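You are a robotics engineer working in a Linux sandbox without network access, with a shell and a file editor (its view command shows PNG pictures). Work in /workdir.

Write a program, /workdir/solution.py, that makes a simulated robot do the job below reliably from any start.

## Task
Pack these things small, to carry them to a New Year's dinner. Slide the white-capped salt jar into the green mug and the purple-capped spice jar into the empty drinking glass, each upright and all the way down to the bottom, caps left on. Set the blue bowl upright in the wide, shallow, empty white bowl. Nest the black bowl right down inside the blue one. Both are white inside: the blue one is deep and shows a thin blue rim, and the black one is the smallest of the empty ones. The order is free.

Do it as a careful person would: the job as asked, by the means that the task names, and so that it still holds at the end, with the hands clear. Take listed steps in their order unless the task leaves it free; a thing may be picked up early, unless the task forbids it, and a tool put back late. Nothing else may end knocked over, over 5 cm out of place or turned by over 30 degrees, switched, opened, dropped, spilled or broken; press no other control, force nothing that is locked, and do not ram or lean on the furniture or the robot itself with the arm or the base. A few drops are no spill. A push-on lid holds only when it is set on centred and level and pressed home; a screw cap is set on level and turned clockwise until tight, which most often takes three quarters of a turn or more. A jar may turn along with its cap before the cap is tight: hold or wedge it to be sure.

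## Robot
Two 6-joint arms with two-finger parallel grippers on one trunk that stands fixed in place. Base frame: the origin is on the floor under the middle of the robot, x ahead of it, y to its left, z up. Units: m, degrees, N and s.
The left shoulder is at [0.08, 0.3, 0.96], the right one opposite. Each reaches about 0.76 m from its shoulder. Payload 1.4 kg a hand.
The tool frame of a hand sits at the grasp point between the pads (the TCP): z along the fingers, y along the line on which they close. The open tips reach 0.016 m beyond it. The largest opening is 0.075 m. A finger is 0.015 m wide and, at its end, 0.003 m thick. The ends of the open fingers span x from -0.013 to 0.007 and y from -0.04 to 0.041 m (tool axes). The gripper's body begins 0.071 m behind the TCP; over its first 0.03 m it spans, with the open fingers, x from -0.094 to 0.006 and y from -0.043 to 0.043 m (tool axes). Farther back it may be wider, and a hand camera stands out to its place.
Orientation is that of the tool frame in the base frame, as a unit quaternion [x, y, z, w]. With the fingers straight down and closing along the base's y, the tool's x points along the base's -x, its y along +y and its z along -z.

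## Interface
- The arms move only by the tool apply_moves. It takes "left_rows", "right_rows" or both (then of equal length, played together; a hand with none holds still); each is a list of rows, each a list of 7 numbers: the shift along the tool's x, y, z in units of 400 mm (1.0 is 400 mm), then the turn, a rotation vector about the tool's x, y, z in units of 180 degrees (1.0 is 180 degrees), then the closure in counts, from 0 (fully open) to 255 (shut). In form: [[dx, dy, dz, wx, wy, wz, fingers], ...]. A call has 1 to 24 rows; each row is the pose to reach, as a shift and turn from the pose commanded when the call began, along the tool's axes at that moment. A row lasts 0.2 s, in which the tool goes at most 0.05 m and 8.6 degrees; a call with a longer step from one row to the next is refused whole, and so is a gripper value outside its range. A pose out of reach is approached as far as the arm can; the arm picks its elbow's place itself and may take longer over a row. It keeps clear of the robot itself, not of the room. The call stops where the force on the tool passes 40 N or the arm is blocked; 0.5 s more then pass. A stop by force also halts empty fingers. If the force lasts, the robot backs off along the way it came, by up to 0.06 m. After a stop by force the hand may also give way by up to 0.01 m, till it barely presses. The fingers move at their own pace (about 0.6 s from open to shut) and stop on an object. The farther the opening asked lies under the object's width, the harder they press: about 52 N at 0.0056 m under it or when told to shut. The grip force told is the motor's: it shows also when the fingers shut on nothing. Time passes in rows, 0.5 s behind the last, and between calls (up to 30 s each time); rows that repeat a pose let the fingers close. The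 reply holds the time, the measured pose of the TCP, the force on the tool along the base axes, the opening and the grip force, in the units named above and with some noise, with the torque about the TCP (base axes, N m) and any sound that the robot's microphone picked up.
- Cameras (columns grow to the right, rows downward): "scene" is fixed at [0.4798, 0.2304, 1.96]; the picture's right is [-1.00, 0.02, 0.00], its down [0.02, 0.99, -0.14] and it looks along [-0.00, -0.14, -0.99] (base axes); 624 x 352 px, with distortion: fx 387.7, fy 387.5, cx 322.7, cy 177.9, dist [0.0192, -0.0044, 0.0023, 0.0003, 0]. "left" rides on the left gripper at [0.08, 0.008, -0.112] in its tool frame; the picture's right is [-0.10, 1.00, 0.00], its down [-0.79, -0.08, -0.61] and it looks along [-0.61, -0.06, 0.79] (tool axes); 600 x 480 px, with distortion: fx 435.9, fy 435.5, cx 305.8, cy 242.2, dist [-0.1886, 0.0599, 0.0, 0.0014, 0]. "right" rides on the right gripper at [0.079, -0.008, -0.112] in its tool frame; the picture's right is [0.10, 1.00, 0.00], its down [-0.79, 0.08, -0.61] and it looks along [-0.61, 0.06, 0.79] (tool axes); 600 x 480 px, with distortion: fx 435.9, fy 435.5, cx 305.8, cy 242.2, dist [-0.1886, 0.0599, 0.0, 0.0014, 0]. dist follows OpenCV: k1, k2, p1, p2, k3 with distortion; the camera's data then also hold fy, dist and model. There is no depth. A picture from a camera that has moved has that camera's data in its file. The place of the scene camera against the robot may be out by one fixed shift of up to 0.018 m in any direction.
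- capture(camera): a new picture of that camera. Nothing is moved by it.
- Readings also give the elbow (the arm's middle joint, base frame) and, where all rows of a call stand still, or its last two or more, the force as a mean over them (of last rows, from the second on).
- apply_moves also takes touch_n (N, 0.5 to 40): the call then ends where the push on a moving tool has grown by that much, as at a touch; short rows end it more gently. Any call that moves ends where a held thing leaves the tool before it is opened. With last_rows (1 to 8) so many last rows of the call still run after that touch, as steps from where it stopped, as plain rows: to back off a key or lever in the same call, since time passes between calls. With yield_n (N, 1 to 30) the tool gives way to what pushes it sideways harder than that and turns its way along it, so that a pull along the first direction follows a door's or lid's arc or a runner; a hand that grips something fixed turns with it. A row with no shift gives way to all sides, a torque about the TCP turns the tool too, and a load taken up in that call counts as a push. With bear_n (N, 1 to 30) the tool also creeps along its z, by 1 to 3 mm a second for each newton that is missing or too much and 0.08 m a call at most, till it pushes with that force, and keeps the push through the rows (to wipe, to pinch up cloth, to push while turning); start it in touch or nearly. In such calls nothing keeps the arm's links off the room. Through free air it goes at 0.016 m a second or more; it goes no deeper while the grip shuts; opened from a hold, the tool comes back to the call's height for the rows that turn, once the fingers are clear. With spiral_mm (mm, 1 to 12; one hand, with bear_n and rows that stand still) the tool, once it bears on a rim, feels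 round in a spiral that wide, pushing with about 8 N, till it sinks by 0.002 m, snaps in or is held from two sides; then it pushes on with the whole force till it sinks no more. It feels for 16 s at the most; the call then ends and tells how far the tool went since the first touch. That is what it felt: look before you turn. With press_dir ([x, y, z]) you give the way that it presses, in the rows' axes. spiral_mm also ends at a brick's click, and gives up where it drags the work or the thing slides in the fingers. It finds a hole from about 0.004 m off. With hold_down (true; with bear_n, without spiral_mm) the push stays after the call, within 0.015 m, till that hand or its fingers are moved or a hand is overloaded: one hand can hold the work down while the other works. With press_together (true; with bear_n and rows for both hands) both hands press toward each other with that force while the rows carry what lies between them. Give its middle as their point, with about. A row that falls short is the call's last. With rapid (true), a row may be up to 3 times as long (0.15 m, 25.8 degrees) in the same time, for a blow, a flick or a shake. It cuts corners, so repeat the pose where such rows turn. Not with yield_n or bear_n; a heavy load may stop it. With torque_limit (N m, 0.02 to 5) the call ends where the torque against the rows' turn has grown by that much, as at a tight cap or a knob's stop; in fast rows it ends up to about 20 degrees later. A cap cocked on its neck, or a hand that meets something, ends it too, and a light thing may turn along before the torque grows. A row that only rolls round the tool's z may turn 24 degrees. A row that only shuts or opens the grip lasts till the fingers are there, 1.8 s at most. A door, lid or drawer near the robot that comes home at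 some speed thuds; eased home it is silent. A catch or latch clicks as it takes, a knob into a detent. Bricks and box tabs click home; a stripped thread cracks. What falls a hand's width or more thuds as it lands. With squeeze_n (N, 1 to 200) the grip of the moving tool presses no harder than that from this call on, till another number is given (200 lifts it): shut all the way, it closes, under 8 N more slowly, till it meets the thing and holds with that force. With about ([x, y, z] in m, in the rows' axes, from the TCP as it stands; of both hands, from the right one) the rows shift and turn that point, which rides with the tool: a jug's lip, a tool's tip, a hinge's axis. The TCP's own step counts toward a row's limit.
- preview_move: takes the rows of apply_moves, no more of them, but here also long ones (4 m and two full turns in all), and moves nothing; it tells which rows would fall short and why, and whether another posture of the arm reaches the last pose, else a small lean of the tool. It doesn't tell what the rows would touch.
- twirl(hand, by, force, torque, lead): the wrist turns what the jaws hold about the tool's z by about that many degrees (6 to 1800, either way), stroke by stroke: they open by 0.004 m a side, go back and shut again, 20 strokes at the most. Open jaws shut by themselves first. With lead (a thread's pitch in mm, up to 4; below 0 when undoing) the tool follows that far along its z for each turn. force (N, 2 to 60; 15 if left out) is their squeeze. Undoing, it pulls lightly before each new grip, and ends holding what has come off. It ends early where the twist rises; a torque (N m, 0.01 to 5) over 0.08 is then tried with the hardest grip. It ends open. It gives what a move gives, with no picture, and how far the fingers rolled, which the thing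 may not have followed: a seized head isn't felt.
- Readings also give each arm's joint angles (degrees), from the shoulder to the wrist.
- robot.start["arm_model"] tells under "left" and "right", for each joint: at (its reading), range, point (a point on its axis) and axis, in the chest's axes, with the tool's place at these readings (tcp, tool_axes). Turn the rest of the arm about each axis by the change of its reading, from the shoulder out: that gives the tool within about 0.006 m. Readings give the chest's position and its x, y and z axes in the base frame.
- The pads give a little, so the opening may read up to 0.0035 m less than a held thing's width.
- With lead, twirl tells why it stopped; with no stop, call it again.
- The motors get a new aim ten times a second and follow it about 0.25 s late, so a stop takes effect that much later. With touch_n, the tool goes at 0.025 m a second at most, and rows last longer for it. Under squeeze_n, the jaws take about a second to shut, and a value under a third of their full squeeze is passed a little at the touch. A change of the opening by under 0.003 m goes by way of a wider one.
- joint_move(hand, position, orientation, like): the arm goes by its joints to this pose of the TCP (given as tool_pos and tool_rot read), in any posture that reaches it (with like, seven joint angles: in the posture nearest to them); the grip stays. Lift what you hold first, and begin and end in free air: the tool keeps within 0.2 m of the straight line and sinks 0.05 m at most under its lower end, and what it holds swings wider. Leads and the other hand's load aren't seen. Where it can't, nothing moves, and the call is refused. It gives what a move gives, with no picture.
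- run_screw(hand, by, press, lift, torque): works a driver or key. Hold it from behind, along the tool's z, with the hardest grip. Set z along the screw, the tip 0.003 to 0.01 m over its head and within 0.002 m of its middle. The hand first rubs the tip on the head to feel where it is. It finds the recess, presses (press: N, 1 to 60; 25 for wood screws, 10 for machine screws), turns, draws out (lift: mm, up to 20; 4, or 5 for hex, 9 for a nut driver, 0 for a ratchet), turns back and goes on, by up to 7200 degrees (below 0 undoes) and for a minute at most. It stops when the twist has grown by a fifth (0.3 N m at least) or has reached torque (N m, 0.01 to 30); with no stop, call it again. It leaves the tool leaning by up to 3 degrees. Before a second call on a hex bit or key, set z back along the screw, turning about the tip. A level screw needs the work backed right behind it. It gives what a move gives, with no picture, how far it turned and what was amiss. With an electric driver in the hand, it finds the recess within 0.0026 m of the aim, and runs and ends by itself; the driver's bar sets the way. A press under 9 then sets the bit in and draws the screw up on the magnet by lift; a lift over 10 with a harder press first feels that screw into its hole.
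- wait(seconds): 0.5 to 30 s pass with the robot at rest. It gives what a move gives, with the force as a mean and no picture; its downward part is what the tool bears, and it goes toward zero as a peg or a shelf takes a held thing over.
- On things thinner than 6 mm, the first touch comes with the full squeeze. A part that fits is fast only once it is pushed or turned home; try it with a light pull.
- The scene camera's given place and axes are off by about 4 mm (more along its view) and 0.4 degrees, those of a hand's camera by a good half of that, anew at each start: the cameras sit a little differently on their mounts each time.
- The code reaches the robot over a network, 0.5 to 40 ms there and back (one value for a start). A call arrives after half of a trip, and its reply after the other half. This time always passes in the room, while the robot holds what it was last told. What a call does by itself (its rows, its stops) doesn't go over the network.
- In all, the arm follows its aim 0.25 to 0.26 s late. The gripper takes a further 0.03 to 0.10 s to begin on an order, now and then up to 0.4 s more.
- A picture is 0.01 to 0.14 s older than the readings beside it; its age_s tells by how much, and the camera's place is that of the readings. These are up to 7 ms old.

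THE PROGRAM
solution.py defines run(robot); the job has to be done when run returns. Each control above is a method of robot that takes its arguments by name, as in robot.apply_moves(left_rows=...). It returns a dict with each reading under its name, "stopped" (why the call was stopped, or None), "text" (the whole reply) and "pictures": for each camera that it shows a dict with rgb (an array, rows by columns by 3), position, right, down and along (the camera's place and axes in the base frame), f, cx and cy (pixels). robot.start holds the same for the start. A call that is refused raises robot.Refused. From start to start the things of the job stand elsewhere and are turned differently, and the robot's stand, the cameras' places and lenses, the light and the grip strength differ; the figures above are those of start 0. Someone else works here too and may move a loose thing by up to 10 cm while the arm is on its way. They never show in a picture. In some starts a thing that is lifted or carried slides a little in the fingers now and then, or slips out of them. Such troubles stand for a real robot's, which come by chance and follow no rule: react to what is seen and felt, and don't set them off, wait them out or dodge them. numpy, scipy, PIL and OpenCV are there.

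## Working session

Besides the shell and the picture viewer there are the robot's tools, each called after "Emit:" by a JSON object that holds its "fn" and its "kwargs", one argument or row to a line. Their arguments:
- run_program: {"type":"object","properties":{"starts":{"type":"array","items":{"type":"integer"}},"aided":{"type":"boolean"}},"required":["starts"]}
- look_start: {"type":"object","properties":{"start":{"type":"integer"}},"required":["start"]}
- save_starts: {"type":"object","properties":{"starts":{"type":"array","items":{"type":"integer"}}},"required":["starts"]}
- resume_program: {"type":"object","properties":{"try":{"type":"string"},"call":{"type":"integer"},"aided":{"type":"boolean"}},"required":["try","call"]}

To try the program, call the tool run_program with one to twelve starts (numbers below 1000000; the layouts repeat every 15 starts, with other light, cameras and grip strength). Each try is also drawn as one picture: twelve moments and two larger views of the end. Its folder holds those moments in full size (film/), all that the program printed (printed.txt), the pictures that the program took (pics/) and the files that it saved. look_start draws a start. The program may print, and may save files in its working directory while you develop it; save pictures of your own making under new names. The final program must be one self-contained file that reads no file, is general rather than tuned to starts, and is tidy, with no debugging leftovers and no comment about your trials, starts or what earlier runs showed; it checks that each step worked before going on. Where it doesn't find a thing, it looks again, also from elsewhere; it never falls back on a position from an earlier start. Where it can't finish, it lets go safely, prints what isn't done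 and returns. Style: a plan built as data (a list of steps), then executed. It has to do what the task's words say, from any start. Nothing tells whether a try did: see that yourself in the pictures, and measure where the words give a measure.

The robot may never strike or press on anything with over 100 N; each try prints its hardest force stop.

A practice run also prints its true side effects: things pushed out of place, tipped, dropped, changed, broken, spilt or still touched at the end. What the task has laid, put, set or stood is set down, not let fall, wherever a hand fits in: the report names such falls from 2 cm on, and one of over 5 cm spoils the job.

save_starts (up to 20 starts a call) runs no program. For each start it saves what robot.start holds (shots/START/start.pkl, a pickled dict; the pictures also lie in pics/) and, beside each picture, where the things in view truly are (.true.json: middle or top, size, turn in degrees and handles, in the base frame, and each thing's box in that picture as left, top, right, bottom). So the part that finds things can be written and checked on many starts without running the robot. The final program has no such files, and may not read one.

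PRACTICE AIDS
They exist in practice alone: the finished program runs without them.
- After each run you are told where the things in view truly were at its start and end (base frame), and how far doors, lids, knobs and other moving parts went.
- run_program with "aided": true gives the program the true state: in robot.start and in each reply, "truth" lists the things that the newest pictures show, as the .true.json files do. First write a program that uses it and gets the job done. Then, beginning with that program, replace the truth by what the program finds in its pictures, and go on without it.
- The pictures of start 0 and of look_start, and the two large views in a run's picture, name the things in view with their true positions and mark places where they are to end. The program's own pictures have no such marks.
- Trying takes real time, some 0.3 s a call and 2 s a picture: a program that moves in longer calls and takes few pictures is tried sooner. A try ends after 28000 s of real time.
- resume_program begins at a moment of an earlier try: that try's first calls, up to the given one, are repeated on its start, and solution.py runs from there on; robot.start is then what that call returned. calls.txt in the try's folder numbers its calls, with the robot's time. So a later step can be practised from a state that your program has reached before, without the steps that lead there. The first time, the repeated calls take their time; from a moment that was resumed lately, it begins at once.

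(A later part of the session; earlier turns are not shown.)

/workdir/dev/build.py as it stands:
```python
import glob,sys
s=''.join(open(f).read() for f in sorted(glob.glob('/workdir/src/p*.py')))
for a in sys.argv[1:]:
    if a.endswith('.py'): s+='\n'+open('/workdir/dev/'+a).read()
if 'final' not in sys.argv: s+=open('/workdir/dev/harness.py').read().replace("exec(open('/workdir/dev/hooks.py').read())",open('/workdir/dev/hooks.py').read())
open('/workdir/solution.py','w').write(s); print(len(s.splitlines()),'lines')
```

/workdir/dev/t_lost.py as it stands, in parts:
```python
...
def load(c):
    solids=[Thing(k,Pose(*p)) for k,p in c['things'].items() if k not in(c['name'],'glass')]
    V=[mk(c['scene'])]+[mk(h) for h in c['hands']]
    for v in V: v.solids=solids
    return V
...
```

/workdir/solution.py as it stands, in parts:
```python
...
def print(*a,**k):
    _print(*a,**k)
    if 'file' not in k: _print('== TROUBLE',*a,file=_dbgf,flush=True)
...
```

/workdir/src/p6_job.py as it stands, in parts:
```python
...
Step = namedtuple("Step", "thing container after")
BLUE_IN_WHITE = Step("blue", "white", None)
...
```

Emit:
{"fn": "run_program", "kwargs": {
  "starts": [155],
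  "aided": true
}}

```text
start 155: the program ran to its end; ended at 431 s after 305 calls; force stops 0; side effects: none; picture: runs/024_start155/film.png
truly, at the start (base frame, m): coarse salt jar middle [0.665, -0.09, 0.954], turned -90.0 degrees; mug middle [0.745, 0.132, 0.961], turned 98.0 degrees; garlic powder jar middle [0.706, 0.238, 0.957], turned -74.0 degrees; tumbler middle [0.643, 0.428, 0.96], turned 0.0 degrees; noodle bowl middle [0.496, -0.132, 0.956], turned 122.0 degrees; pasta bowl middle [0.53, 0.16, 0.936], turned -90.0 degrees; cereal bowl middle [0.493, 0.378, 0.948], turned -6.0 degrees; oven mode dial middle [0.367, -0.53, 0.812], turned to 0.0 degrees (shut 0.0, open 270.0); teaspoon middle [0.545, -0.541, 0.921], turned -90.0 degrees; top drawer middle [0.628, -0.149, 0.784], slid to 0.0 (shut 0.0, open 0.475); pan cupboard door middle [0.429, 0.341, 0.513], turned to 0.0 degrees (shut 0.0, open 108.0); garlic powder cap middle [0.706, 0.238, 0.995], turned -74.0 degrees; rear left burner knob middle [0.719, -0.393, 0.925], turned to 0.0 degrees (shut 0.0, open 150.0); rice glass middle [0.54, -0.65, 0.96], turned -90.0 degrees; coarse salt cap middle [0.665, -0.09, 0.989], turned -90.0 degrees; second drawer middle [0.628, -0.149, 0.639], slid to 0.0 (shut 0.0, open 0.475)
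truly, at the end (base frame, m): coarse salt jar middle [0.742, 0.118, 0.961], turned -101.0 degrees; mug middle [0.744, 0.131, 0.961], turned 97.0 degrees; garlic powder jar middle [0.646, 0.437, 0.969], turned -62.0 degrees; tumbler middle [0.643, 0.428, 0.96], turned 0.0 degrees; noodle bowl middle [0.527, 0.161, 0.963], turned 148.0 degrees; pasta bowl middle [0.53, 0.16, 0.936], turned -90.0 degrees; cereal bowl middle [0.528, 0.161, 0.972], turned -28.0 degrees; oven mode dial middle [0.367, -0.53, 0.812], turned to 0.0 degrees (shut 0.0, open 270.0); teaspoon middle [0.545, -0.541, 0.921], turned -90.0 degrees; rice glass middle [0.54, -0.65, 0.96], turned -90.0 degrees; garlic powder cap middle [0.646, 0.437, 1.007], turned -62.0 degrees
truly, parts that move: oven mode dial turns from 0 (shut) to 270 (open) degrees: 0 at the start, 0 to 0 on the way, 0 at the end; top drawer slides from 0 (shut) to 475 (open) mm: 0 at the start, 0 to 0 on the way, 0 at the end; pan cupboard door turns from 0 (shut) to 108 (open) degrees: 0 at the start, 0 to 0 on the way, 0 at the end; rear left burner knob turns from 0 (shut) to 150 (open) degrees: 0 at the start, 0 to 0 on the way, 0 at the end; second drawer slides from 0 (shut) to 475 (open) mm: 0 at the start, 0 to 0 on the way, 0 at the end; pepper mill crank turns from 0 (shut) to 360 (open) degrees: 0 at the start, 0 to 0 on the way, 0 at the end; kitchen scale tare button slides from 0 (shut) to 2 (open) mm: -0 at the start, -0 to -0 on the way, -0 at the end; front left burner knob turns from 0 (shut) to 150 (open) degrees: 0 at the start, 0 to 0 on the way, 0 at the end
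```

```bash
cd /workdir && cp dev/final_v1.py solution.py && awk '$2>130 && $2<215' runs/023_start155/calls.txt | awk '{printf "%s:%s:%s ", $1,$2,substr($4,1,3)}'; echo; ls runs/023_start155/pics | tr '\n' ' ' | cut -c1-2500; echo; sed -n '/MOVE blue/,/MOVE black/p' runs/024_start155/debug.txt | cut -c1-200
```

```text
94:132.4:app 95:133.3:app 96:133.3:cap 97:133.3:cap 98:138.6:app 99:141.2:app 100:142.1:app 101:144.6:app 102:144.7:cap 103:144.7:cap 104:146.4:app 105:146.4:cap 106:146.5:cap 107:147.6:app 108:149.3:app 109:150.8:app 110:150.9:cap 111:150.9:cap 112:152.6:app 113:152.6:cap 114:152.7:cap 115:154.2:app 116:156.3:app 117:157.8:app 118:159.2:app 119:159.2:cap 120:159.2:cap 121:163.1:app 122:163.1:cap 123:163.1:cap 124:165.3:app 125:166.5:app 126:166.5:cap 127:166.5:cap 128:168.4:app 129:170.3:app 130:171.4:app 131:172.5:app 132:174.2:app 133:176.0:app 134:177.1:app 135:178.9:app 136:180.1:app 137:181.2:app 138:183.2:app 139:184.3:app 140:185.4:app 141:186.4:app 142:190.9:app 143:191.9:app 144:191.9:cap 145:192.0:cap 146:195.0:app 147:195.9:app 148:195.9:cap 149:195.9:cap 150:202.9:app 151:205.8:app 152:206.8:app 153:208.8:app 154:208.9:cap 155:208.9:cap 156:210.7:app 157:210.7:cap 158:210.7:cap 159:211.9:app 160:213.2:app 161:214.5:app 
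000_left.json 000_left.png 000_right.json 000_right.png 000_scene.json 000_scene.png 009_scene.json 009_scene.png 012_left.json 012_left.png 016_left.json 016_left.png 020_left.json 020_left.png 023_left.json 023_left.png 027_left.json 027_left.png 031_left.json 031_left.png 038_right.json 038_right.png 042_right.json 042_right.png 046_right.json 046_right.png 049_right.json 049_right.png 053_right.json 053_right.png 057_right.json 057_right.png 062_scene.json 062_scene.png 065_scene.json 065_scene.png 066_left.json 066_left.png 069_scene.json 069_scene.png 070_left.json 070_left.png 074_scene.json 074_scene.png 075_left.json 075_left.png 077_scene.json 077_scene.png 078_left.json 078_left.png 084_scene.json 084_scene.png 085_left.json 085_left.png 087_scene.json 087_scene.png 088_left.json 088_left.png 090_scene.json 090_scene.png 091_left.json 091_left.png 109_scene.json 109_scene.png 110_scene.json 110_scene.png 113_scene.json 113_scene.png 114_left.json 114_left.png 120_scene.json 120_scene.png 121_right.json 121_right.png 123_scene.json 123_scene.png 124_right.json 124_right.png 128_scene.json 128_scene.png 129_right.json 129_right.png 131_scene.json 131_scene.png 132_right.json 132_right.png 137_scene.json 137_scene.png 138_right.json 138_right.png 140_scene.json 140_scene.png 141_right.json 141_right.png 144_scene.json 144_scene.png 145_right.json 145_right.png 164_scene.json 164_scene.png 165_scene.json 165_scene.png 168_scene.json 168_scene.png 169_left.json 169_left.png 175_scene.json 175_scene.png 176_left.json 176_left.png 178_scene.json 178_scene.png 179_left.json 179_left.png 184_scene.json 184_scene.png 185_left.json 185_left.png 188_scene.json 188_scene.png 189_left.json 189_left.png 193_scene.json 193_scene.png 194_left.json 194_left.png 196_scene.json 196_scene.png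 197_left.json 197_left.png 199_scene.json 199_scene.png 200_left.json 200_left.png 216_scene.json 216_scene.png 217_scene.json 217_scene.png 220_scene.json 220_scene.png 221_left.json 221_left.png 227_scene.json 227_scene.png 228_left.json 228_left.png 232_scene.json 232_scene.png 233_left.json 233_left.png 237_scene.json 237_scene.png 238_left.json 238_left.png 241_scene.json 241_scene.png 242_left.json 242_left.png 246_scene.json 246_scene.png 247_left.json 247_left.png 249_scene.json 249_scene.png 250_left.json 250_left.png 253_scene.json 253_scene.png 254_left.json 254_left.png 267_scene.json 267_scene.png 268_scene.json 268_scene.png 271_scene.json 271_scene.png 272_left.j

MOVE blue ('left', 'merit', 25, 'pitch', 31, 'white', array([0.52, 0.15, 0.92]), array([0., 0., 1.]))
== pick 
  #105 l n23 t156 d[ 140.49 -501.7   -23.88] p[ 490.3   25.3 1082.3] F[-3.6, 2.4, -1.7] w74.6 g0.0   
LOOK   hand [ 0.6 -1.  -0.5] white[-10.5  -5.7   0.4] blue[-10.9  -6.4   0.4]
       whi101/119 blu98/118 bla75/107 sal28/28 spi28/28 mug25/37 gla43/48 pep27/27 || whi26/26 blu96/127 sal89/94 pep21/26
  #108 l n6 t158 d[-111.09  -16.94   32.37] p[ 443.9  -78.5 1060.5] F[-2.4, 4.3, -0.5] w74.6 g0.0   
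  #109 l n3 t160 d[-1.81 -5.16 -3.84] p[ 439.1  -76.8 1046.5] F[5.3, -5.9, 3.9] w74.6 g0.0   
       miss [-0.6  1.5 14.4] [-1.3 -0.8  0.5] sag [-0.1 -1.7  1.9 -0.4 -0.9  0.3]
  #110 l n4 t161 d[  1.58   5.73 -13.28] p[ 439.8  -74.4 1060.1] F[-0.7, -0.2, -1.7] w74.6 g0.0   
       miss [-1.4 -0.7  0.9] [-0.3 -0.1 -0.2] sag [-0.1 -2.3  2.  -0.4 -0.9  0.3]
    settled [-1.4 -0.7  0.9] [-0.3 -0.1 -0.2] sag [-0.1 -2.3  2.  -0.4 -0.9  0.3]
LOOK   hand [-0.3 -1.3 -1.4] white[-10.1  -5.6   0.3] blue[-10.7  -6.5   0.4]
       whi113/135 blu107/131 bla76/107 sal28/28 spi28/28 mug25/37 gla43/48 pep27/27 || blu88/115
  #113 l n2 t162 d[0. 0. 0.] p[ 439.2  -75.1 1060.2] F[1.6, -1.1, 0.0] w74.6 g0.1   
  #114 l n5 t164 d[  2.74 -11.78  17.22] p[ 439.3  -74.2 1041.7] F[6.6, -9.6, 5.1] w74.6 g0.0   
       miss [-0.1 -0.3 -1.9] [ 0.5  0.1 -0. ] sag [-0.1 -2.3  2.  -0.4 -0.9  0.3]
  #115 l n5 t165 d[  0.7  -11.92  16.55] p[ 438.9  -73.6 1020.5] F[5.8, -6.4, 3.7] w74.6 g0.1   
       miss [ 0.3 -0.4 -1.3] [ 0.2  0.2 -0.2] sag [-0.1 -2.3  2.  -0.4 -0.9  0.3]
LOOK   hand [-0.3 -0.6 -0.3] white[-10.   -5.6   0.2] blue[-10.8  -6.4   0.4]
       whi115/135 blu105/128 bla76/107 sal28/28 spi28/28 mug25/37 gla43/48 pep27/27 || blu84/113
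  #118 l n4 t167 d[ 0.68 -5.78  8.39] p[ 439.5  -71.8 1012. ] F[2.9, -4.4, 1.2] w74.6 g0.0   
       miss [-0.3 -1.7 -2.8] [ 0.1  0.  -0.1] sag [-0.1 -2.3  2.2 -0.8 -0.9  0.3]
  #119 l n5 t169 d[ -2.97 -10.23  18.  ] p[439.  -75.3 996. ] F[2.9, -2.2, 2.4] w74.6 g0.1   
       miss [0.6 1.8 2. ] [0.3 0.4 0.3] sag [-0.1 -2.   1.8 -0.2 -0.9  0.3]
    settled [0.6 1.8 2. ] [0.3 0.4 0.3] sag [-0.1 -2.   1.8 -0.2 -0.9  0.3]
LOOK   hand [ 0.5  0.3 -0.4] white[-10.1  -5.6   0.1] blue[-10.9  -6.4   0.3]
       whi115/135 blu100/128 bla75/107 sal28/28 spi28/28 mug25/37 gla44/48 pep27/27 || blu46/83
  #122 l n2 t170 d[0. 0. 0.] p[437.9 -74.  994.5] F[-2.0, 0.6, 0.9] w12.0 g51.1 {'squeeze_n': 50}  
  #123 l n7 t172 d[  1.07  26.31 -39.68] p[ 427.   -61.2 1011.8] F[-4.3, 3.8, -8.9] w11.8 g50.5   
       miss [ 12.3 -13.2  28.6] [-4.9 -4.5  0.1] sag [-0.1 -2.1 -0.1 -3.1 -0.5  0.3]
  #124 l n5 t174 d[ -0.77  30.11 -18.68] p[ 434.3  -70.3 1030. ] F[2.5, -4.1, -2.9] w11.6 g50.9   
       miss [ 4.8 -3.6 11.1] [-2.  -2.1 -0.2] sag [-0.1 -3.3 -0.1 -5.4 -0.4  0.6]
  #125 l n4 t175 d[ 2.75 10.48 -6.78] p[ 439.8  -73.5 1034.4] F[0.9, -2.0, -5.4] w11.6 g51.0   
       miss [-0.8 -0.1  7.1] [-0.5 -0.7 -0. ] sag [-0.1 -4.  -0.1 -5.5 -0.1  0.6]
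  #126 l n3 t176 d[-3.14  5.48 -7.22] p[ 438.5  -75.1 1039.2] F[6.1, -7.3, -1.9] w11.6 g51.1   
       miss [0.4 1.5 2.4] [-0.1 -0.   0. ] sag [-0.1 -4.2 -0.1 -5.5 -0.1  0.7]
    settled [0.4 1.5 2.4] [-0.1 -0.   0. ] sag [-0.1 -4.2 -0.1 -5.5 -0.1  0.7]
LOOK   hand [0. 0. 0.] grip [-4.4 -4.   2.4] [3.2 0.3 0.2] score 0.60 white[-10.   -5.6   0. ] blue[-11.7  -7.5   2.7]tilt3.7/4
       whi117/135 blu114/124 bla77/107 sal28/28 spi28/28 mug25/37 gla44/48 pep27/27 || blu47/78
== place 
    route foot z [38. 40. 42. 44. 68. 68. 68. 68. 68.] tilt [4. 3. 1. 0. 0. 0. 0. 0. 0.]
  #129 l n10 t180 d[138.41 -63.83 -87.21] p[ 460.4   91.  1067.8] F[7.3, -4.8, -0.4] w11.6 g51.2   
LOOK   hand [-0.3 -0.1 -0.5] grip [ 0.  0. -0.] [-0. -0.  0.] score 0.57 white[-10.1  -5.7  -0.1] blue[-10.2  -6.8   0.5]tilt0.8/1
       whi69/99 blu97/120 bla75/107 sal28/28 spi28/28 mug24/37 gla44/48 pep27/27 || whi26/39 blu44/76 pep8/25
    route foot z [73. 73. 72. 72. 72. 72. 72. 72. 72. 73.] tilt [1. 1. 0. 0. 0. 0. 0. 0. 0. 0.]
  #132 l n7 t182 d[ 83.38 -40.92 -47.77] p[ 446.5  191.5 1072.9] F[3.9, -2.4, -2.5] w11.6 g51.2   
  #133 l n3 t183 d[ 1.03 -0.32  5.64] p[ 445.8  194.1 1071.3] F[0.1, 0.0, -5.1] w11.6 g51.0   
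       miss [ 4.1 -2.8 -2.4] [ 0.3  0.4 -0.2] sag [ 0.7 -2.  -1.9 -5.  -0.2  1.2]
  #134 l n3 t184 d[-2.81  1.88  5.42] p[ 447.7  191.1 1066.9] F[-3.7, 1.9, -8.0] w11.6 g50.9   
       miss [2.4 0.1 1.9] [-0.1 -0.4  0.1] sag [ 0.7 -1.7 -2.4 -5.  -0.2  1.2]
    settled [2.4 0.1 1.9] [-0.1 -0.4  0.1] sag [ 0.7 -1.7 -2.4 -5.  -0.2  1.2]
LOOK   hand [-1.1 -0.8 -1.4] grip [0. 0. 0.] [ 0. -0. -0.] score 0.50 white[-10.5  -5.3  -0.2] blue[-11.   -7.9  -3.4]tilt0.7/1
       whi74/98 blu59/110 bla75/107 sal28/28 spi28/28 mug25/37 gla44/48 pep27/27 || whi24/32 blu47/70 sal13/60 pep4/26
  #137 l n4 t186 d[ 4.67 -9.1  10.95] p[ 451.6  192.5 1051.4] F[4.1, -2.2, -1.4] w11.6 g51.2   
       miss [-0.4  0.3 -2.7] [ 0.2 -0.  -0.1] sag [ 0.7 -1.9 -1.6 -5.6 -0.2  1.4]
  #138 l n6 t188 d[  0.98 -16.95  17.39] p[ 453.   193.3 1027.4] F[1.3, -0.8, -1.3] w11.6 g50.9   
       miss [-1.5 -0.6 -0.4] [-0.2  0.3 -0.3] sag [ 0.7 -2.  -1.5 -5.6 -0.2  1.5]
  #139 l n4 t189 d[-1.38 -6.55  6.67] p[ 452.6  192.5 1018.5] F[3.8, -1.3, -2.1] w11.6 g51.2   
       miss [-1.   0.1 -1.1] [ 0.1  0.3 -0.2] sag [ 0.7 -2.  -1.4 -5.6 -0.4  1.7]
  #140 l n16 t193 d[ -5.18 -64.72  23.89] p[446.6 191.5 998. ] F[1.6, -0.5, 3.2] w11.6 g51.0   
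       miss [5.3 0.9 2.3] [-0.1 -0.   0.3] sag [ 0.4 -1.1  1.1 -0.2 -1.   0.4]
  #141 l n3 t194 d[-2.77 -1.76 -3.04] p[445.3 190.9 997.6] F[3.2, -0.6, 1.8] w11.6 g51.4   
       miss [1.2 0.6 0.5] [0.2 0.6 0. ] sag [ 0.1 -1.4  0.8  0.5 -1.1  0.4]
    SET DOWN [6.6 1.4 7.7] [0.1 0.5 0.3] sag [ 0.1 -1.4  0.8  0.5 -1.1  0.4] foot [513.5 152.8 915.4] tilt 0.5 true (array([0.53, 0.16, 0.96]), 1)
== let_go 
  #142 l n2 t195 d[0. 0. 0.] p[445.  189.9 997.7] F[1.9, -0.3, 1.3] w39.6 g0.1   
  #143 l n8 t197 d[ -1.82   8.5  -49.28] p[ 421.4  195.7 1035.6] F[0.4, 0.6, -3.1] w39.6 g0.0   
       miss [3.3 2.3 0.6] [0.5 0.4 0.1] sag [ 0.3 -1.4 -0.4  1.3 -1.1  0.6]
    settled [3.3 2.3 0.6] [0.5 0.4 0.1] sag [ 0.3 -1.4 -0.4  1.3 -1.1  0.6]
  #144 l n2 t198 d[0. 0. 0.] p[ 421.3  195.8 1036.1] F[2.0, 0.5, -0.9] w74.8 g0.0   
  #145 l n2 t199 d[0. 0. 0.] p[ 421.3  195.8 1036.2] F[0.3, 1.3, -1.4] w74.8 g0.1   
  #146 l n21 t204 d[ 178.21 -124.1  -281.28] p[ 217.3  454.  1172.8] F[2.3, -0.7, -1.0] w74.8 g0.0   
  #147 l n2 t205 d[0. 0. 0.] p[ 217.3  454.  1172.9] F[-0.2, -1.4, -1.3] w74.8 g0.1   
LOOK  UNSEEN {'blue'} white[-10.1  -5.2  -0.2] blue[-13.5  -8.2   1.8]
       whi80/135 blu30/116 bla75/107 sal28/28 spi28/28 mug25/37 gla43/48 pep27/27
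== seek blue
  #150 l n11 t208 d[  84.64 -305.32   -5.56] p[ 388.   196.9 1119.5] F[-0.9, 0.8, -0.8] w74.8 g0.0   
  #151 l n2 t209 d[0. 0. 0.] p[ 388.   197.  1119.5] F[-1.2, 0.9, -1.6] w74.8 g0.0   
LOOK  UNSEEN {'blue'} hand [-0.2  1.4  3.7] white[-10.   -5.4  -0.1] blue[-13.5  -8.2   1.8]
       whi73/135 blu38/116 bla77/107 sal28/28 spi28/28 mug24/37 gla43/48 pep27/27 || whi34/107 blu51/203 bla40/40 sal46/48 mug101/129
EXAMINED blue[-10.4  -4.8  -0.2]
   foot blue  (array([516.6, 156.3, 920.3]), 'tilt', 0.2, 'in', 'white', ['75/115', '194/204'])
  #154 l n2 t216 d[0. 0. 0.] p[ 388.1  196.8 1119.6] F[-0.7, 0.7, -0.5] w74.8 g0.0   
  #155 l n11 t219 d[ 145.11  203.62 -198.44] p[ 222.8  464.2 1165. ] F[2.0, 0.0, 3.6] w74.8 g0.1   
  #156 l n2 t220 d[0. 0. 0.] p[ 222.8  464.2 1165. ] F[2.5, -0.3, 2.3] w74.8 g0.1   
MOVE black ('left', 'merit', 25, 'pitch', 9, 'blue', array([0.52, 0.16, 0.94]), array([0., 0., 1.]))
```

```bash
cd /workdir && python3 - <<'E'
from PIL import Image
import json
d='runs/023_start155/pics/'
ns=['137_scene','138_right','140_scene','141_right','144_scene','145_right','164_scene']
im=Image.new('RGB',(1248,352*3+0),'white')
for i,n in enumerate(['137_scene','140_scene','144_scene','164_scene']):
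    im.paste(Image.open(d+n+'.png'),((i%2)*624,(i//2)*352))
for i,n in enumerate(['138_right','141_right','145_right']):
    im.paste(Image.open(d+n+'.png').resize((416,333)),(i*416,704))
    j=json.load(open(d+n+'.json')); print(n,{k:j[k] for k in('position','along')})
im.save('view/b155.png')
E
cat > dev/peek.py <<'E'
def run(robot):
    s=robot.start
    print(s['text'][:1500])
E
cp dev/peek.py solution.py
```

```text
138_right {'position': [0.3521, -0.2566, 1.0545], 'along': [0.9883, -0.148, -0.0357]}
141_right {'position': [0.414, -0.041, 1.0808], 'along': [0.9893, 0.1261, -0.0736]}
145_right {'position': [0.3977, 0.047, 1.091], 'along': [0.9765, 0.2024, -0.0744]}
```

View /workdir/view/b155.png

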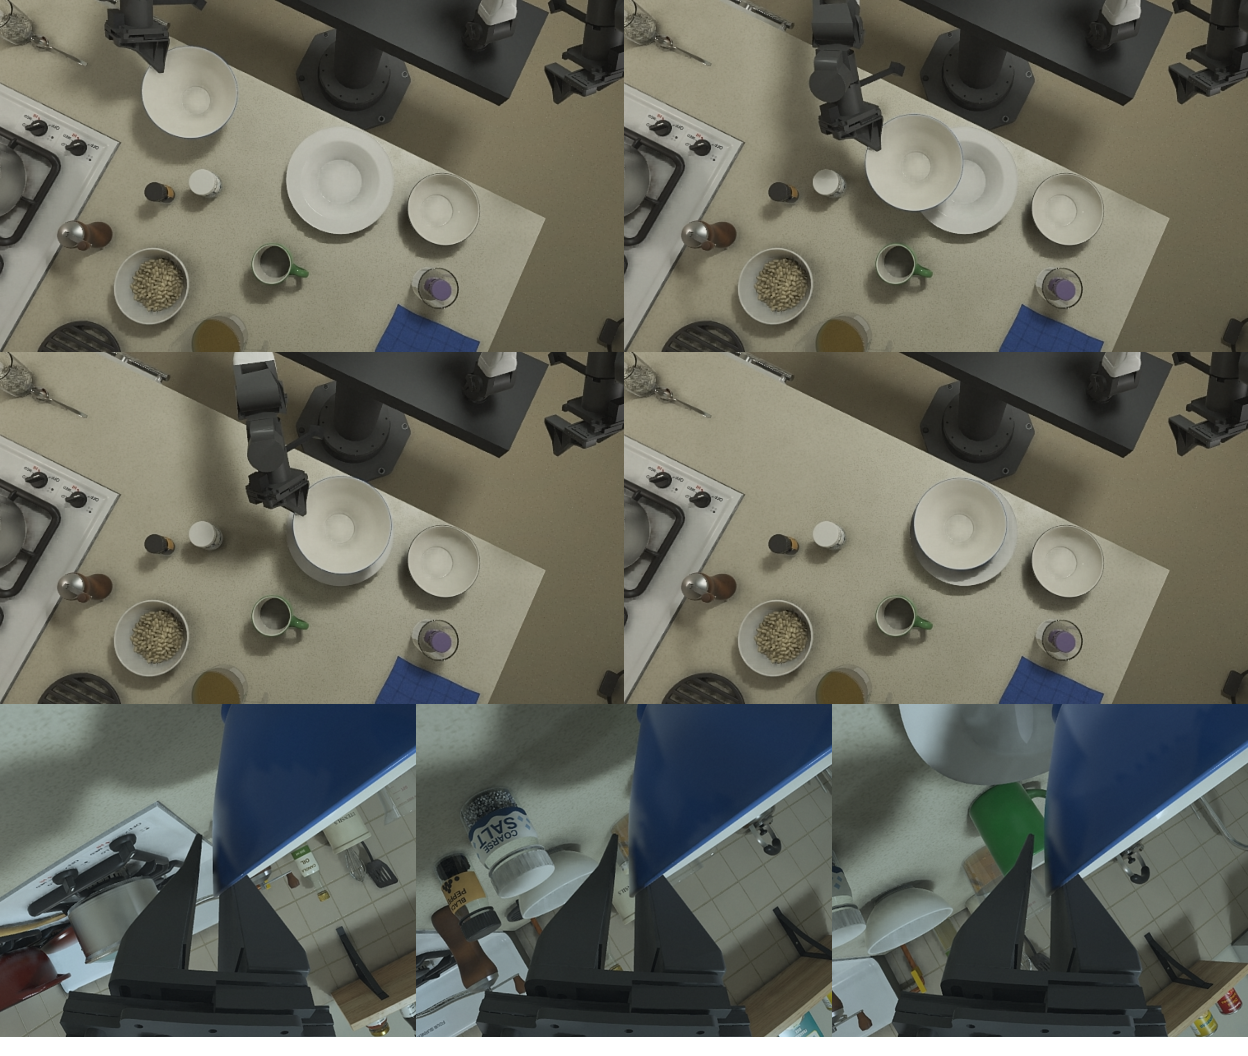

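Emit:
{"fn": "resume_program", "kwargs": {
  "try": "023_start155",
  "call": 130
}}

```text
start 155: the program ran to its end; ended at 171 s after 0 calls; force stops 0; side effects: serving bowl is still touched; picture: runs/025_start155/film.png
truly, at the start (base frame, m): coarse salt jar middle [0.665, -0.09, 0.954], turned -90.0 degrees; mug middle [0.745, 0.132, 0.961], turned 98.0 degrees; garlic powder jar middle [0.706, 0.238, 0.957], turned -74.0 degrees; tumbler middle [0.643, 0.428, 0.96], turned 0.0 degrees; noodle bowl middle [0.496, -0.132, 0.956], turned 122.0 degrees; pasta bowl middle [0.53, 0.16, 0.936], turned -90.0 degrees; cereal bowl middle [0.493, 0.378, 0.948], turned -6.0 degrees; oven mode dial middle [0.367, -0.53, 0.812], turned to 0.0 degrees (shut 0.0, open 270.0); teaspoon middle [0.545, -0.541, 0.921], turned -90.0 degrees; top drawer middle [0.628, -0.149, 0.784], slid to 0.0 (shut 0.0, open 0.475); pan cupboard door middle [0.429, 0.341, 0.513], turned to 0.0 degrees (shut 0.0, open 108.0); garlic powder cap middle [0.706, 0.238, 0.995], turned -74.0 degrees; rear left burner knob middle [0.719, -0.393, 0.925], turned to 0.0 degrees (shut 0.0, open 150.0); rice glass middle [0.54, -0.65, 0.96], turned -90.0 degrees; coarse salt cap middle [0.665, -0.09, 0.989], turned -90.0 degrees; second drawer middle [0.628, -0.149, 0.639], slid to 0.0 (shut 0.0, open 0.475)
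truly, at the end (base frame, m): coarse salt jar middle [0.665, -0.09, 0.954], turned -90.0 degrees; mug middle [0.745, 0.132, 0.961], turned 98.0 degrees; garlic powder jar middle [0.644, 0.433, 0.969], turned -63.0 degrees; tumbler middle [0.643, 0.429, 0.96], turned -1.0 degrees; noodle bowl middle [0.535, 0.156, 1.024], turned 148.0 degrees; pasta bowl middle [0.53, 0.16, 0.936], turned -90.0 degrees; cereal bowl middle [0.493, 0.378, 0.948], turned -6.0 degrees; coarse salt cap middle [0.665, -0.09, 0.989], turned -90.0 degrees; black pepper cap middle [0.725, -0.165, 0.995], turned -70.0 degrees; black pepper jar middle [0.725, -0.165, 0.957], turned -70.0 degrees; top drawer middle [0.628, -0.149, 0.784], slid to 0.0 (shut 0.0, open 0.475); garlic powder cap middle [0.644, 0.433, 1.007], turned -63.0 degrees; stock jug middle [0.93, 0.1, 0.986], turned 110.0 degrees; pea bowl middle [0.895, -0.085, 0.948], turned -90.0 degrees; pepper mill crank middle [0.865, -0.244, 1.047], turned to 0.0 degrees (shut 0.0, open 360.0)
truly, parts that move: oven mode dial turns from 0 (shut) to 270 (open) degrees: 0 at the start, 0 to 0 on the way, 0 at the end; top drawer slides from 0 (shut) to 475 (open) mm: 0 at the start, 0 to 0 on the way, 0 at the end; pan cupboard door turns from 0 (shut) to 108 (open) degrees: 0 at the start, 0 to 0 on the way, 0 at the end; rear left burner knob turns from 0 (shut) to 150 (open) degrees: 0 at the start, 0 to 0 on the way, 0 at the end; second drawer slides from 0 (shut) to 475 (open) mm: 0 at the start, 0 to 0 on the way, 0 at the end; pepper mill crank turns from 0 (shut) to 360 (open) degrees: 0 at the start, 0 to 0 on the way, 0 at the end; front left burner knob turns from 0 (shut) to 150 (open) degrees: 0 at the start, 0 to 0 on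 the way, 0 at the end
clock: 171.4
left_tool_pos: [0.2277, 0.4676, 1.1678]
left_tool_rot: [-0.342, 0.848, 0.156, 0.373]
left_contact_force: [-0.2, -0.7, 0.5]
left_moment: [0.0, -0.01, -0.04]
left_grip_width: 0.0746
left_gripper_force: 0.1
left_joint angles: [-44.9, -27.1, 0.0, 89.4, 70.0, 89.8, -0.9]
left_elbow: [-0.011, 0.229, 1.195]
right_tool_pos: [0.5448, 0.076, 1.0775]
right_tool_rot: [0.055, 0.872, 0.358, 0.328]
right_contact_force: [1.2, -0.2, -4.6]
right_moment: [-0.44, -0.05, -0.04]
right_grip_width: 0.0108
right_gripper_force: 51.5
right_joint angles: [32.2, 39.3, 0.0, 49.7, 33.4, 80.0, 44.9]
right_elbow: [0.2182, -0.1998, 1.1638]
right joints allow a turn about the tool's z of: [70.0, -160.0]
chest position: [0.0, -0.0001, 0.9601]
chest axes: [[1.0, 0.0, -0.0001], [0.0, 1.0, 0.0], [0.0001, 0.0, 1.0]]
stops so far: 1
```

Emit:
{"fn": "resume_program", "kwargs": {
  "try": "023_start155",
  "call": 127
}}

```text
start 155: the program ran to its end; ended at 167 s after 0 calls; force stops 0; side effects: serving bowl is still touched; picture: runs/026_start155/film.png
truly, at the start (base frame, m): coarse salt jar middle [0.665, -0.09, 0.954], turned -90.0 degrees; mug middle [0.745, 0.132, 0.961], turned 98.0 degrees; garlic powder jar middle [0.706, 0.238, 0.957], turned -74.0 degrees; tumbler middle [0.643, 0.428, 0.96], turned 0.0 degrees; noodle bowl middle [0.496, -0.132, 0.956], turned 122.0 degrees; pasta bowl middle [0.53, 0.16, 0.936], turned -90.0 degrees; cereal bowl middle [0.493, 0.378, 0.948], turned -6.0 degrees; oven mode dial middle [0.367, -0.53, 0.812], turned to 0.0 degrees (shut 0.0, open 270.0); teaspoon middle [0.545, -0.541, 0.921], turned -90.0 degrees; top drawer middle [0.628, -0.149, 0.784], slid to 0.0 (shut 0.0, open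 0.475); pan cupboard door middle [0.429, 0.341, 0.513], turned to 0.0 degrees (shut 0.0, open 108.0); garlic powder cap middle [0.706, 0.238, 0.995], turned -74.0 degrees; rear left burner knob middle [0.719, -0.393, 0.925], turned to 0.0 degrees (shut 0.0, open 150.0); rice glass middle [0.54, -0.65, 0.96], turned -90.0 degrees; coarse salt cap middle [0.665, -0.09, 0.989], turned -90.0 degrees; second drawer middle [0.628, -0.149, 0.639], slid to 0.0 (shut 0.0, open 0.475)
truly, at the end (base frame, m): coarse salt jar middle [0.665, -0.09, 0.954], turned -90.0 degrees; mug middle [0.745, 0.132, 0.961], turned 98.0 degrees; garlic powder jar middle [0.644, 0.433, 0.969], turned -63.0 degrees; tumbler middle [0.643, 0.429, 0.96], turned -1.0 degrees; noodle bowl middle [0.529, 0.158, 1.019], turned 142.0 degrees; pasta bowl middle [0.53, 0.16, 0.936], turned -90.0 degrees; cereal bowl middle [0.493, 0.378, 0.948], turned -6.0 degrees; coarse salt cap middle [0.665, -0.09, 0.989], turned -90.0 degrees; black pepper cap middle [0.725, -0.165, 0.995], turned -70.0 degrees; black pepper jar middle [0.725, -0.165, 0.957], turned -70.0 degrees; top drawer middle [0.628, -0.149, 0.784], slid to 0.0 (shut 0.0, open 0.475); garlic powder cap middle [0.644, 0.433, 1.007], turned -63.0 degrees; stock jug middle [0.93, 0.1, 0.986], turned 110.0 degrees; pea bowl middle [0.895, -0.085, 0.948], turned -90.0 degrees
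truly, parts that move: oven mode dial turns from 0 (shut) to 270 (open) degrees: 0 at the start, 0 to 0 on the way, 0 at the end; top drawer slides from 0 (shut) to 475 (open) mm: 0 at the start, 0 to 0 on the way, 0 at the end; pan cupboard door turns from 0 (shut) to 108 (open) degrees: 0 at the start, 0 to 0 on the way, 0 at the end; rear left burner knob turns from 0 (shut) to 150 (open) degrees: 0 at the start, 0 to 0 on the way, 0 at the end; second drawer slides from 0 (shut) to 475 (open) mm: 0 at the start, 0 to 0 on the way, 0 at the end; pepper mill crank turns from 0 (shut) to 360 (open) degrees: 0 at the start, 0 to 0 on the way, 0 at the end; front left burner knob turns from 0 (shut) to 150 (open) degrees: 0 at the start, 0 to 0 on the way, 0 at the end
taken
```

Emit:
{"fn": "resume_program", "kwargs": {
  "try": "023_start155",
  "call": 129
}}

```text
start 155: the program ran to its end; ended at 170 s after 0 calls; force stops 0; side effects: serving bowl is still touched; picture: runs/027_start155/film.png
truly, at the start (base frame, m): coarse salt jar middle [0.665, -0.09, 0.954], turned -90.0 degrees; mug middle [0.745, 0.132, 0.961], turned 98.0 degrees; garlic powder jar middle [0.706, 0.238, 0.957], turned -74.0 degrees; tumbler middle [0.643, 0.428, 0.96], turned 0.0 degrees; noodle bowl middle [0.496, -0.132, 0.956], turned 122.0 degrees; pasta bowl middle [0.53, 0.16, 0.936], turned -90.0 degrees; cereal bowl middle [0.493, 0.378, 0.948], turned -6.0 degrees; oven mode dial middle [0.367, -0.53, 0.812], turned to 0.0 degrees (shut 0.0, open 270.0); teaspoon middle [0.545, -0.541, 0.921], turned -90.0 degrees; top drawer middle [0.628, -0.149, 0.784], slid to 0.0 (shut 0.0, open 0.475); pan cupboard door middle [0.429, 0.341, 0.513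], turned to 0.0 degrees (shut 0.0, open 108.0); garlic powder cap middle [0.706, 0.238, 0.995], turned -74.0 degrees; rear left burner knob middle [0.719, -0.393, 0.925], turned to 0.0 degrees (shut 0.0, open 150.0); rice glass middle [0.54, -0.65, 0.96], turned -90.0 degrees; coarse salt cap middle [0.665, -0.09, 0.989], turned -90.0 degrees; second drawer middle [0.628, -0.149, 0.639], slid to 0.0 (shut 0.0, open 0.475)
truly, at the end (base frame, m): coarse salt jar middle [0.665, -0.09, 0.954], turned -90.0 degrees; mug middle [0.745, 0.132, 0.961], turned 98.0 degrees; garlic powder jar middle [0.644, 0.433, 0.969], turned -63.0 degrees; tumbler middle [0.643, 0.429, 0.96], turned -1.0 degrees; noodle bowl middle [0.537, 0.156, 1.02], turned 147.0 degrees; pasta bowl middle [0.53, 0.16, 0.936], turned -90.0 degrees; cereal bowl middle [0.493, 0.378, 0.948], turned -6.0 degrees; coarse salt cap middle [0.665, -0.09, 0.989], turned -90.0 degrees; black pepper cap middle [0.725, -0.165, 0.995], turned -70.0 degrees; black pepper jar middle [0.725, -0.165, 0.957], turned -70.0 degrees; garlic powder cap middle [0.644, 0.433, 1.007], turned -63.0 degrees; stock jug middle [0.93, 0.1, 0.986], turned 110.0 degrees; pea bowl middle [0.895, -0.085, 0.948], turned -90.0 degrees; pepper mill crank middle [0.865, -0.244, 1.047], turned to 0.0 degrees (shut 0.0, open 360.0)
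truly, parts that move: oven mode dial turns from 0 (shut) to 270 (open) degrees: 0 at the start, 0 to 0 on the way, 0 at the end; top drawer slides from 0 (shut) to 475 (open) mm: 0 at the start, 0 to 0 on the way, 0 at the end; pan cupboard door turns from 0 (shut) to 108 (open) degrees: 0 at the start, 0 to 0 on the way, 0 at the end; rear left burner knob turns from 0 (shut) to 150 (open) degrees: 0 at the start, 0 to 0 on the way, 0 at the end; second drawer slides from 0 (shut) to 475 (open) mm: 0 at the start, 0 to 0 on the way, 0 at the end; pepper mill crank turns from 0 (shut) to 360 (open) degrees: 0 at the start, 0 to 0 on the way, 0 at the end
clock: 170.3
left_tool_pos: [0.2277, 0.4676, 1.1678]
left_tool_rot: [-0.342, 0.848, 0.156, 0.373]
left_contact_force: [-0.2, -0.7, 0.5]
left_moment: [0.0, -0.01, -0.04]
left_grip_width: 0.0746
left_gripper_force: 0.1
left_joint angles: [-44.9, -27.1, 0.0, 89.4, 70.0, 89.8, -0.9]
left_elbow: [-0.011, 0.229, 1.195]
right_tool_pos: [0.5467, 0.074, 1.0719]
right_tool_rot: [0.064, 0.871, 0.36, 0.328]
right_contact_force: [-14.0, -8.5, -11.8]
right_moment: [-0.33, -0.16, -0.12]
right_grip_width: 0.0108
right_gripper_force: 51.5
right_joint angles: [32.0, 38.5, 0.0, 52.7, 31.0, 80.2, 45.8]
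right_elbow: [0.2162, -0.2018, 1.1668]
right joints allow a turn about the tool's z of: [70.0, -160.0]
chest position: [0.0, -0.0001, 0.9601]
chest axes: [[1.0, 0.0, -0.0001], [0.0, 1.0, 0.0], [0.0001, 0.0, 1.0]]
stops so far: 1
```

Emit:
{"fn": "resume_program", "kwargs": {
  "try": "023_start155",
  "call": 133
}}

```text
start 155: the program ran to its end; ended at 176 s after 0 calls; force stops 0; side effects: serving bowl is still touched; picture: runs/028_start155/film.png
truly, at the start (base frame, m): coarse salt jar middle [0.665, -0.09, 0.954], turned -90.0 degrees; mug middle [0.745, 0.132, 0.961], turned 98.0 degrees; garlic powder jar middle [0.706, 0.238, 0.957], turned -74.0 degrees; tumbler middle [0.643, 0.428, 0.96], turned 0.0 degrees; noodle bowl middle [0.496, -0.132, 0.956], turned 122.0 degrees; pasta bowl middle [0.53, 0.16, 0.936], turned -90.0 degrees; cereal bowl middle [0.493, 0.378, 0.948], turned -6.0 degrees; oven mode dial middle [0.367, -0.53, 0.812], turned to 0.0 degrees (shut 0.0, open 270.0); teaspoon middle [0.545, -0.541, 0.921], turned -90.0 degrees; top drawer middle [0.628, -0.149, 0.784], slid to 0.0 (shut 0.0, open 0.475); pan cupboard door middle [0.429, 0.341, 0.513], turned to 0.0 degrees (shut 0.0, open 108.0); garlic powder cap middle [0.706, 0.238, 0.995], turned -74.0 degrees; rear left burner knob middle [0.719, -0.393, 0.925], turned to 0.0 degrees (shut 0.0, open 150.0); rice glass middle [0.54, -0.65, 0.96], turned -90.0 degrees; coarse salt cap middle [0.665, -0.09, 0.989], turned -90.0 degrees; second drawer middle [0.628, -0.149, 0.639], slid to 0.0 (shut 0.0, open 0.475)
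truly, at the end (base frame, m): coarse salt jar middle [0.665, -0.09, 0.954], turned -90.0 degrees; mug middle [0.745, 0.132, 0.961], turned 98.0 degrees; garlic powder jar middle [0.644, 0.433, 0.969], turned -63.0 degrees; tumbler middle [0.643, 0.429, 0.96], turned -1.0 degrees; noodle bowl middle [0.539, 0.154, 1.022], turned 147.0 degrees; pasta bowl middle [0.53, 0.16, 0.936], turned -90.0 degrees; cereal bowl middle [0.493, 0.378, 0.948], turned -6.0 degrees; coarse salt cap middle [0.665, -0.09, 0.989], turned -90.0 degrees; black pepper cap middle [0.725, -0.165, 0.995], turned -70.0 degrees; black pepper jar middle [0.725, -0.165, 0.957], turned -70.0 degrees; garlic powder cap middle [0.644, 0.433, 1.007], turned -63.0 degrees; stock jug middle [0.93, 0.1, 0.986], turned 110.0 degrees; pea bowl middle [0.895, -0.085, 0.948], turned -90.0 degrees; pepper mill crank middle [0.865, -0.244, 1.047], turned to 0.0 degrees (shut 0.0, open 360.0)
truly, parts that move: oven mode dial turns from 0 (shut) to 270 (open) degrees: 0 at the start, 0 to 0 on the way, 0 at the end; top drawer slides from 0 (shut) to 475 (open) mm: 0 at the start, 0 to 0 on the way, 0 at the end; pan cupboard door turns from 0 (shut) to 108 (open) degrees: 0 at the start, 0 to 0 on the way, 0 at the end; rear left burner knob turns from 0 (shut) to 150 (open) degrees: 0 at the start, 0 to 0 on the way, 0 at the end; second drawer slides from 0 (shut) to 475 (open) mm: 0 at the start, 0 to 0 on the way, 0 at the end; pepper mill crank turns from 0 (shut) to 360 (open) degrees: 0 at the start, 0 to 0 on the way, 0 at the end
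clock: 176.0
left_tool_pos: [0.2277, 0.4676, 1.1678]
left_tool_rot: [-0.342, 0.848, 0.156, 0.373]
left_contact_force: [-0.2, -0.7, 0.4]
left_moment: [0.0, -0.01, -0.04]
left_grip_width: 0.0746
left_gripper_force: 0.1
left_joint angles: [-44.9, -27.1, 0.0, 89.4, 70.0, 89.8, -0.9]
left_elbow: [-0.011, 0.229, 1.195]
right_tool_pos: [0.5461, 0.0749, 1.0744]
right_tool_rot: [0.06, 0.87, 0.359, 0.332]
right_contact_force: [-13.3, -9.3, -11.1]
right_moment: [-0.34, -0.17, -0.14]
right_grip_width: 0.0108
right_gripper_force: 51.5
right_joint angles: [32.2, 38.4, 0.0, 52.4, 31.1, 80.6, 45.4]
right_elbow: [0.2162, -0.2018, 1.1668]
right joints allow a turn about the tool's z of: [70.0, -160.0]
chest position: [0.0, -0.0001, 0.9601]
chest axes: [[1.0, 0.0, -0.0001], [0.0, 1.0, 0.0], [0.0001, 0.0, 1.0]]
stops so far: 2
```

Emit:
{"fn": "resume_program", "kwargs": {
  "try": "023_start155",
  "call": 137
}}

```text
start 155: the program ran to its end; ended at 181 s after 0 calls; force stops 0; side effects: none; picture: runs/029_start155/film.png
truly, at the start (base frame, m): coarse salt jar middle [0.665, -0.09, 0.954], turned -90.0 degrees; mug middle [0.745, 0.132, 0.961], turned 98.0 degrees; garlic powder jar middle [0.706, 0.238, 0.957], turned -74.0 degrees; tumbler middle [0.643, 0.428, 0.96], turned 0.0 degrees; noodle bowl middle [0.496, -0.132, 0.956], turned 122.0 degrees; pasta bowl middle [0.53, 0.16, 0.936], turned -90.0 degrees; cereal bowl middle [0.493, 0.378, 0.948], turned -6.0 degrees; oven mode dial middle [0.367, -0.53, 0.812], turned to 0.0 degrees (shut 0.0, open 270.0); teaspoon middle [0.545, -0.541, 0.921], turned -90.0 degrees; top drawer middle [0.628, -0.149, 0.784], slid to 0.0 (shut 0.0, open 0.475); pan cupboard door middle [0.429, 0.341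, 0.513], turned to 0.0 degrees (shut 0.0, open 108.0); garlic powder cap middle [0.706, 0.238, 0.995], turned -74.0 degrees; rear left burner knob middle [0.719, -0.393, 0.925], turned to 0.0 degrees (shut 0.0, open 150.0); rice glass middle [0.54, -0.65, 0.96], turned -90.0 degrees; coarse salt cap middle [0.665, -0.09, 0.989], turned -90.0 degrees; second drawer middle [0.628, -0.149, 0.639], slid to 0.0 (shut 0.0, open 0.475)
truly, at the end (base frame, m): coarse salt jar middle [0.665, -0.09, 0.954], turned -90.0 degrees; mug middle [0.745, 0.132, 0.961], turned 98.0 degrees; garlic powder jar middle [0.644, 0.433, 0.969], turned -63.0 degrees; tumbler middle [0.643, 0.429, 0.96], turned -1.0 degrees; noodle bowl middle [0.525, 0.147, 0.963], turned 149.0 degrees; pasta bowl middle [0.53, 0.159, 0.936], turned -90.0 degrees; cereal bowl middle [0.493, 0.378, 0.948], turned -6.0 degrees; coarse salt cap middle [0.665, -0.09, 0.989], turned -90.0 degrees; black pepper cap middle [0.725, -0.165, 0.995], turned -70.0 degrees; black pepper jar middle [0.725, -0.165, 0.957], turned -70.0 degrees; pea bowl middle [0.895, -0.085, 0.948], turned -90.0 degrees; garlic powder cap middle [0.644, 0.433, 1.007], turned -63.0 degrees; stock jug middle [0.93, 0.1, 0.986], turned 110.0 degrees; pepper mill crank middle [0.865, -0.244, 1.047], turned to 0.0 degrees (shut 0.0, open 360.0)
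truly, parts that move: oven mode dial turns from 0 (shut) to 270 (open) degrees: 0 at the start, 0 to 0 on the way, 0 at the end; top drawer slides from 0 (shut) to 475 (open) mm: 0 at the start, 0 to 0 on the way, 0 at the end; pan cupboard door turns from 0 (shut) to 108 (open) degrees: 0 at the start, 0 to 0 on the way, 0 at the end; rear left burner knob turns from 0 (shut) to 150 (open) degrees: 0 at the start, 0 to 0 on the way, 0 at the end; second drawer slides from 0 (shut) to 475 (open) mm: 0 at the start, 0 to 0 on the way, 0 at the end; pepper mill crank turns from 0 (shut) to 360 (open) degrees: 0 at the start, 0 to 0 on the way, 0 at the end
clock: 181.2
left_tool_pos: [0.2277, 0.4676, 1.1678]
left_tool_rot: [-0.342, 0.848, 0.156, 0.373]
left_contact_force: [-0.2, -0.7, 0.4]
left_mean force: [-0.02, -0.02, -0.25]
left_moment: [0.02, 0.0, -0.01]
left_grip_width: 0.0746
left_gripper_force: 0.0
left_joint angles: [-44.9, -27.1, 0.0, 89.4, 70.0, 89.8, -0.9]
left_elbow: [-0.0111, 0.2289, 1.1952]
right_tool_pos: [0.5382, 0.0631, 1.0289]
right_tool_rot: [0.054, 0.905, 0.301, 0.295]
right_contact_force: [1.5, 2.1, 0.8]
right_mean force: [1.75, 1.6, 0.48]
right_moment: [-0.09, -0.03, -0.05]
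right_grip_width: 0.0398
right_gripper_force: 0.0
right_joint angles: [32.3, 40.9, 0.0, 52.1, 37.5, 82.5, 42.6]
right_elbow: [0.223, -0.1971, 1.1589]
right joints allow a turn about the tool's z of: [70.0, -160.0]
chest position: [-0.0001, -0.0001, 0.9601]
chest axes: [[1.0, 0.0, 0.0], [0.0, 1.0, 0.0], [0.0, 0.0, 1.0]]
stops so far: 3
```

```bash
cd /workdir && cat > dev/force_right.py <<'E'
_moves=moves
def moves(room,thing,rests,container=None):
    keep=room.hands
    if thing.name=='blue': room.hands=keep[1:]
    try: out=list(_moves(room,thing,rests,container))
    finally: room.hands=keep
    return iter(out)
PLAN=[Step("spice","glass",None),BLUE_IN_WHITE]
E
python3 dev/build.py force_right.py; grep -l "blocked" runs/*/printed.txt | head -30; grep -h -B3 -A3 "blocked" runs/02[12]*/debug.txt | cut -c1-220 | head -30
```

```text
2117 lines
runs/023_start155/printed.txt
```

Emit:
{"fn": "run_program", "kwargs": {
  "starts": [155],
  "aided": true
}}

```text
start 155: the program ran to its end; ended at 787 s after 432 calls; force stops 0; side effects: pasta bowl was pushed out of place; picture: runs/030_start155/film.png
truly, at the start (base frame, m): coarse salt jar middle [0.665, -0.09, 0.954], turned -90.0 degrees; mug middle [0.745, 0.132, 0.961], turned 98.0 degrees; garlic powder jar middle [0.706, 0.238, 0.957], turned -74.0 degrees; tumbler middle [0.643, 0.428, 0.96], turned 0.0 degrees; noodle bowl middle [0.496, -0.132, 0.956], turned 122.0 degrees; pasta bowl middle [0.53, 0.16, 0.936], turned -90.0 degrees; cereal bowl middle [0.493, 0.378, 0.948], turned -6.0 degrees; oven mode dial middle [0.367, -0.53, 0.812], turned to 0.0 degrees (shut 0.0, open 270.0); teaspoon middle [0.545, -0.541, 0.921], turned -90.0 degrees; top drawer middle [0.628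, -0.149, 0.784], slid to 0.0 (shut 0.0, open 0.475); pan cupboard door middle [0.429, 0.341, 0.513], turned to 0.0 degrees (shut 0.0, open 108.0); garlic powder cap middle [0.706, 0.238, 0.995], turned -74.0 degrees; rear left burner knob middle [0.719, -0.393, 0.925], turned to 0.0 degrees (shut 0.0, open 150.0); rice glass middle [0.54, -0.65, 0.96], turned -90.0 degrees; coarse salt cap middle [0.665, -0.09, 0.989], turned -90.0 degrees; second drawer middle [0.628, -0.149, 0.639], slid to 0.0 (shut 0.0, open 0.475)
truly, at the end (base frame, m): coarse salt jar middle [0.665, -0.09, 0.954], turned -90.0 degrees; mug middle [0.745, 0.132, 0.961], turned 98.0 degrees; garlic powder jar middle [0.644, 0.438, 0.969], turned -64.0 degrees; tumbler middle [0.643, 0.43, 0.96], turned -3.0 degrees; noodle bowl middle [0.541, -0.126, 0.958], turned 115.0 degrees; pasta bowl middle [0.521, 0.008, 0.959], turned -70.0 degrees; cereal bowl middle [0.493, 0.378, 0.948], turned -6.0 degrees; oven mode dial middle [0.367, -0.53, 0.812], turned to 0.0 degrees (shut 0.0, open 270.0); teaspoon middle [0.545, -0.541, 0.921], turned -90.0 degrees; rice glass middle [0.54, -0.65, 0.96], turned -90.0 degrees; garlic powder cap middle [0.644, 0.438, 1.007], turned -64.0 degrees
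truly, parts that move: oven mode dial turns from 0 (shut) to 270 (open) degrees: 0 at the start, 0 to 0 on the way, 0 at the end; top drawer slides from 0 (shut) to 475 (open) mm: 0 at the start, 0 to 0 on the way, 0 at the end; pan cupboard door turns from 0 (shut) to 108 (open) degrees: 0 at the start, 0 to 0 on the way, 0 at the end; rear left burner knob turns from 0 (shut) to 150 (open) degrees: 0 at the start, 0 to 0 on the way, 0 at the end; second drawer slides from 0 (shut) to 475 (open) mm: 0 at the start, 0 to 0 on the way, 0 at the end; pepper mill crank turns from 0 (shut) to 360 (open) degrees: 0 at the start, 0 to 0 on the way, 0 at the end; kitchen scale tare button slides from 0 (shut) to 2 (open) mm: -0 at the start, -0 to -0 on the way, -0 at the end; front left burner knob turns from 0 (shut) to 150 (open) degrees: 0 at the start, 0 to 0 on the way, 0 at the end
right arm: stopped in row 3 (right hand): the arm was blocked; the commanded pose is now the measured one
right arm: stopped in row 3 (right hand): the arm was blocked; the commanded pose is now the measured one
right arm: stopped in row 3 (right hand): the arm was blocked; the commanded pose is now the measured one
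Not done: the blue bowl isn't seen in the white bowl.
```

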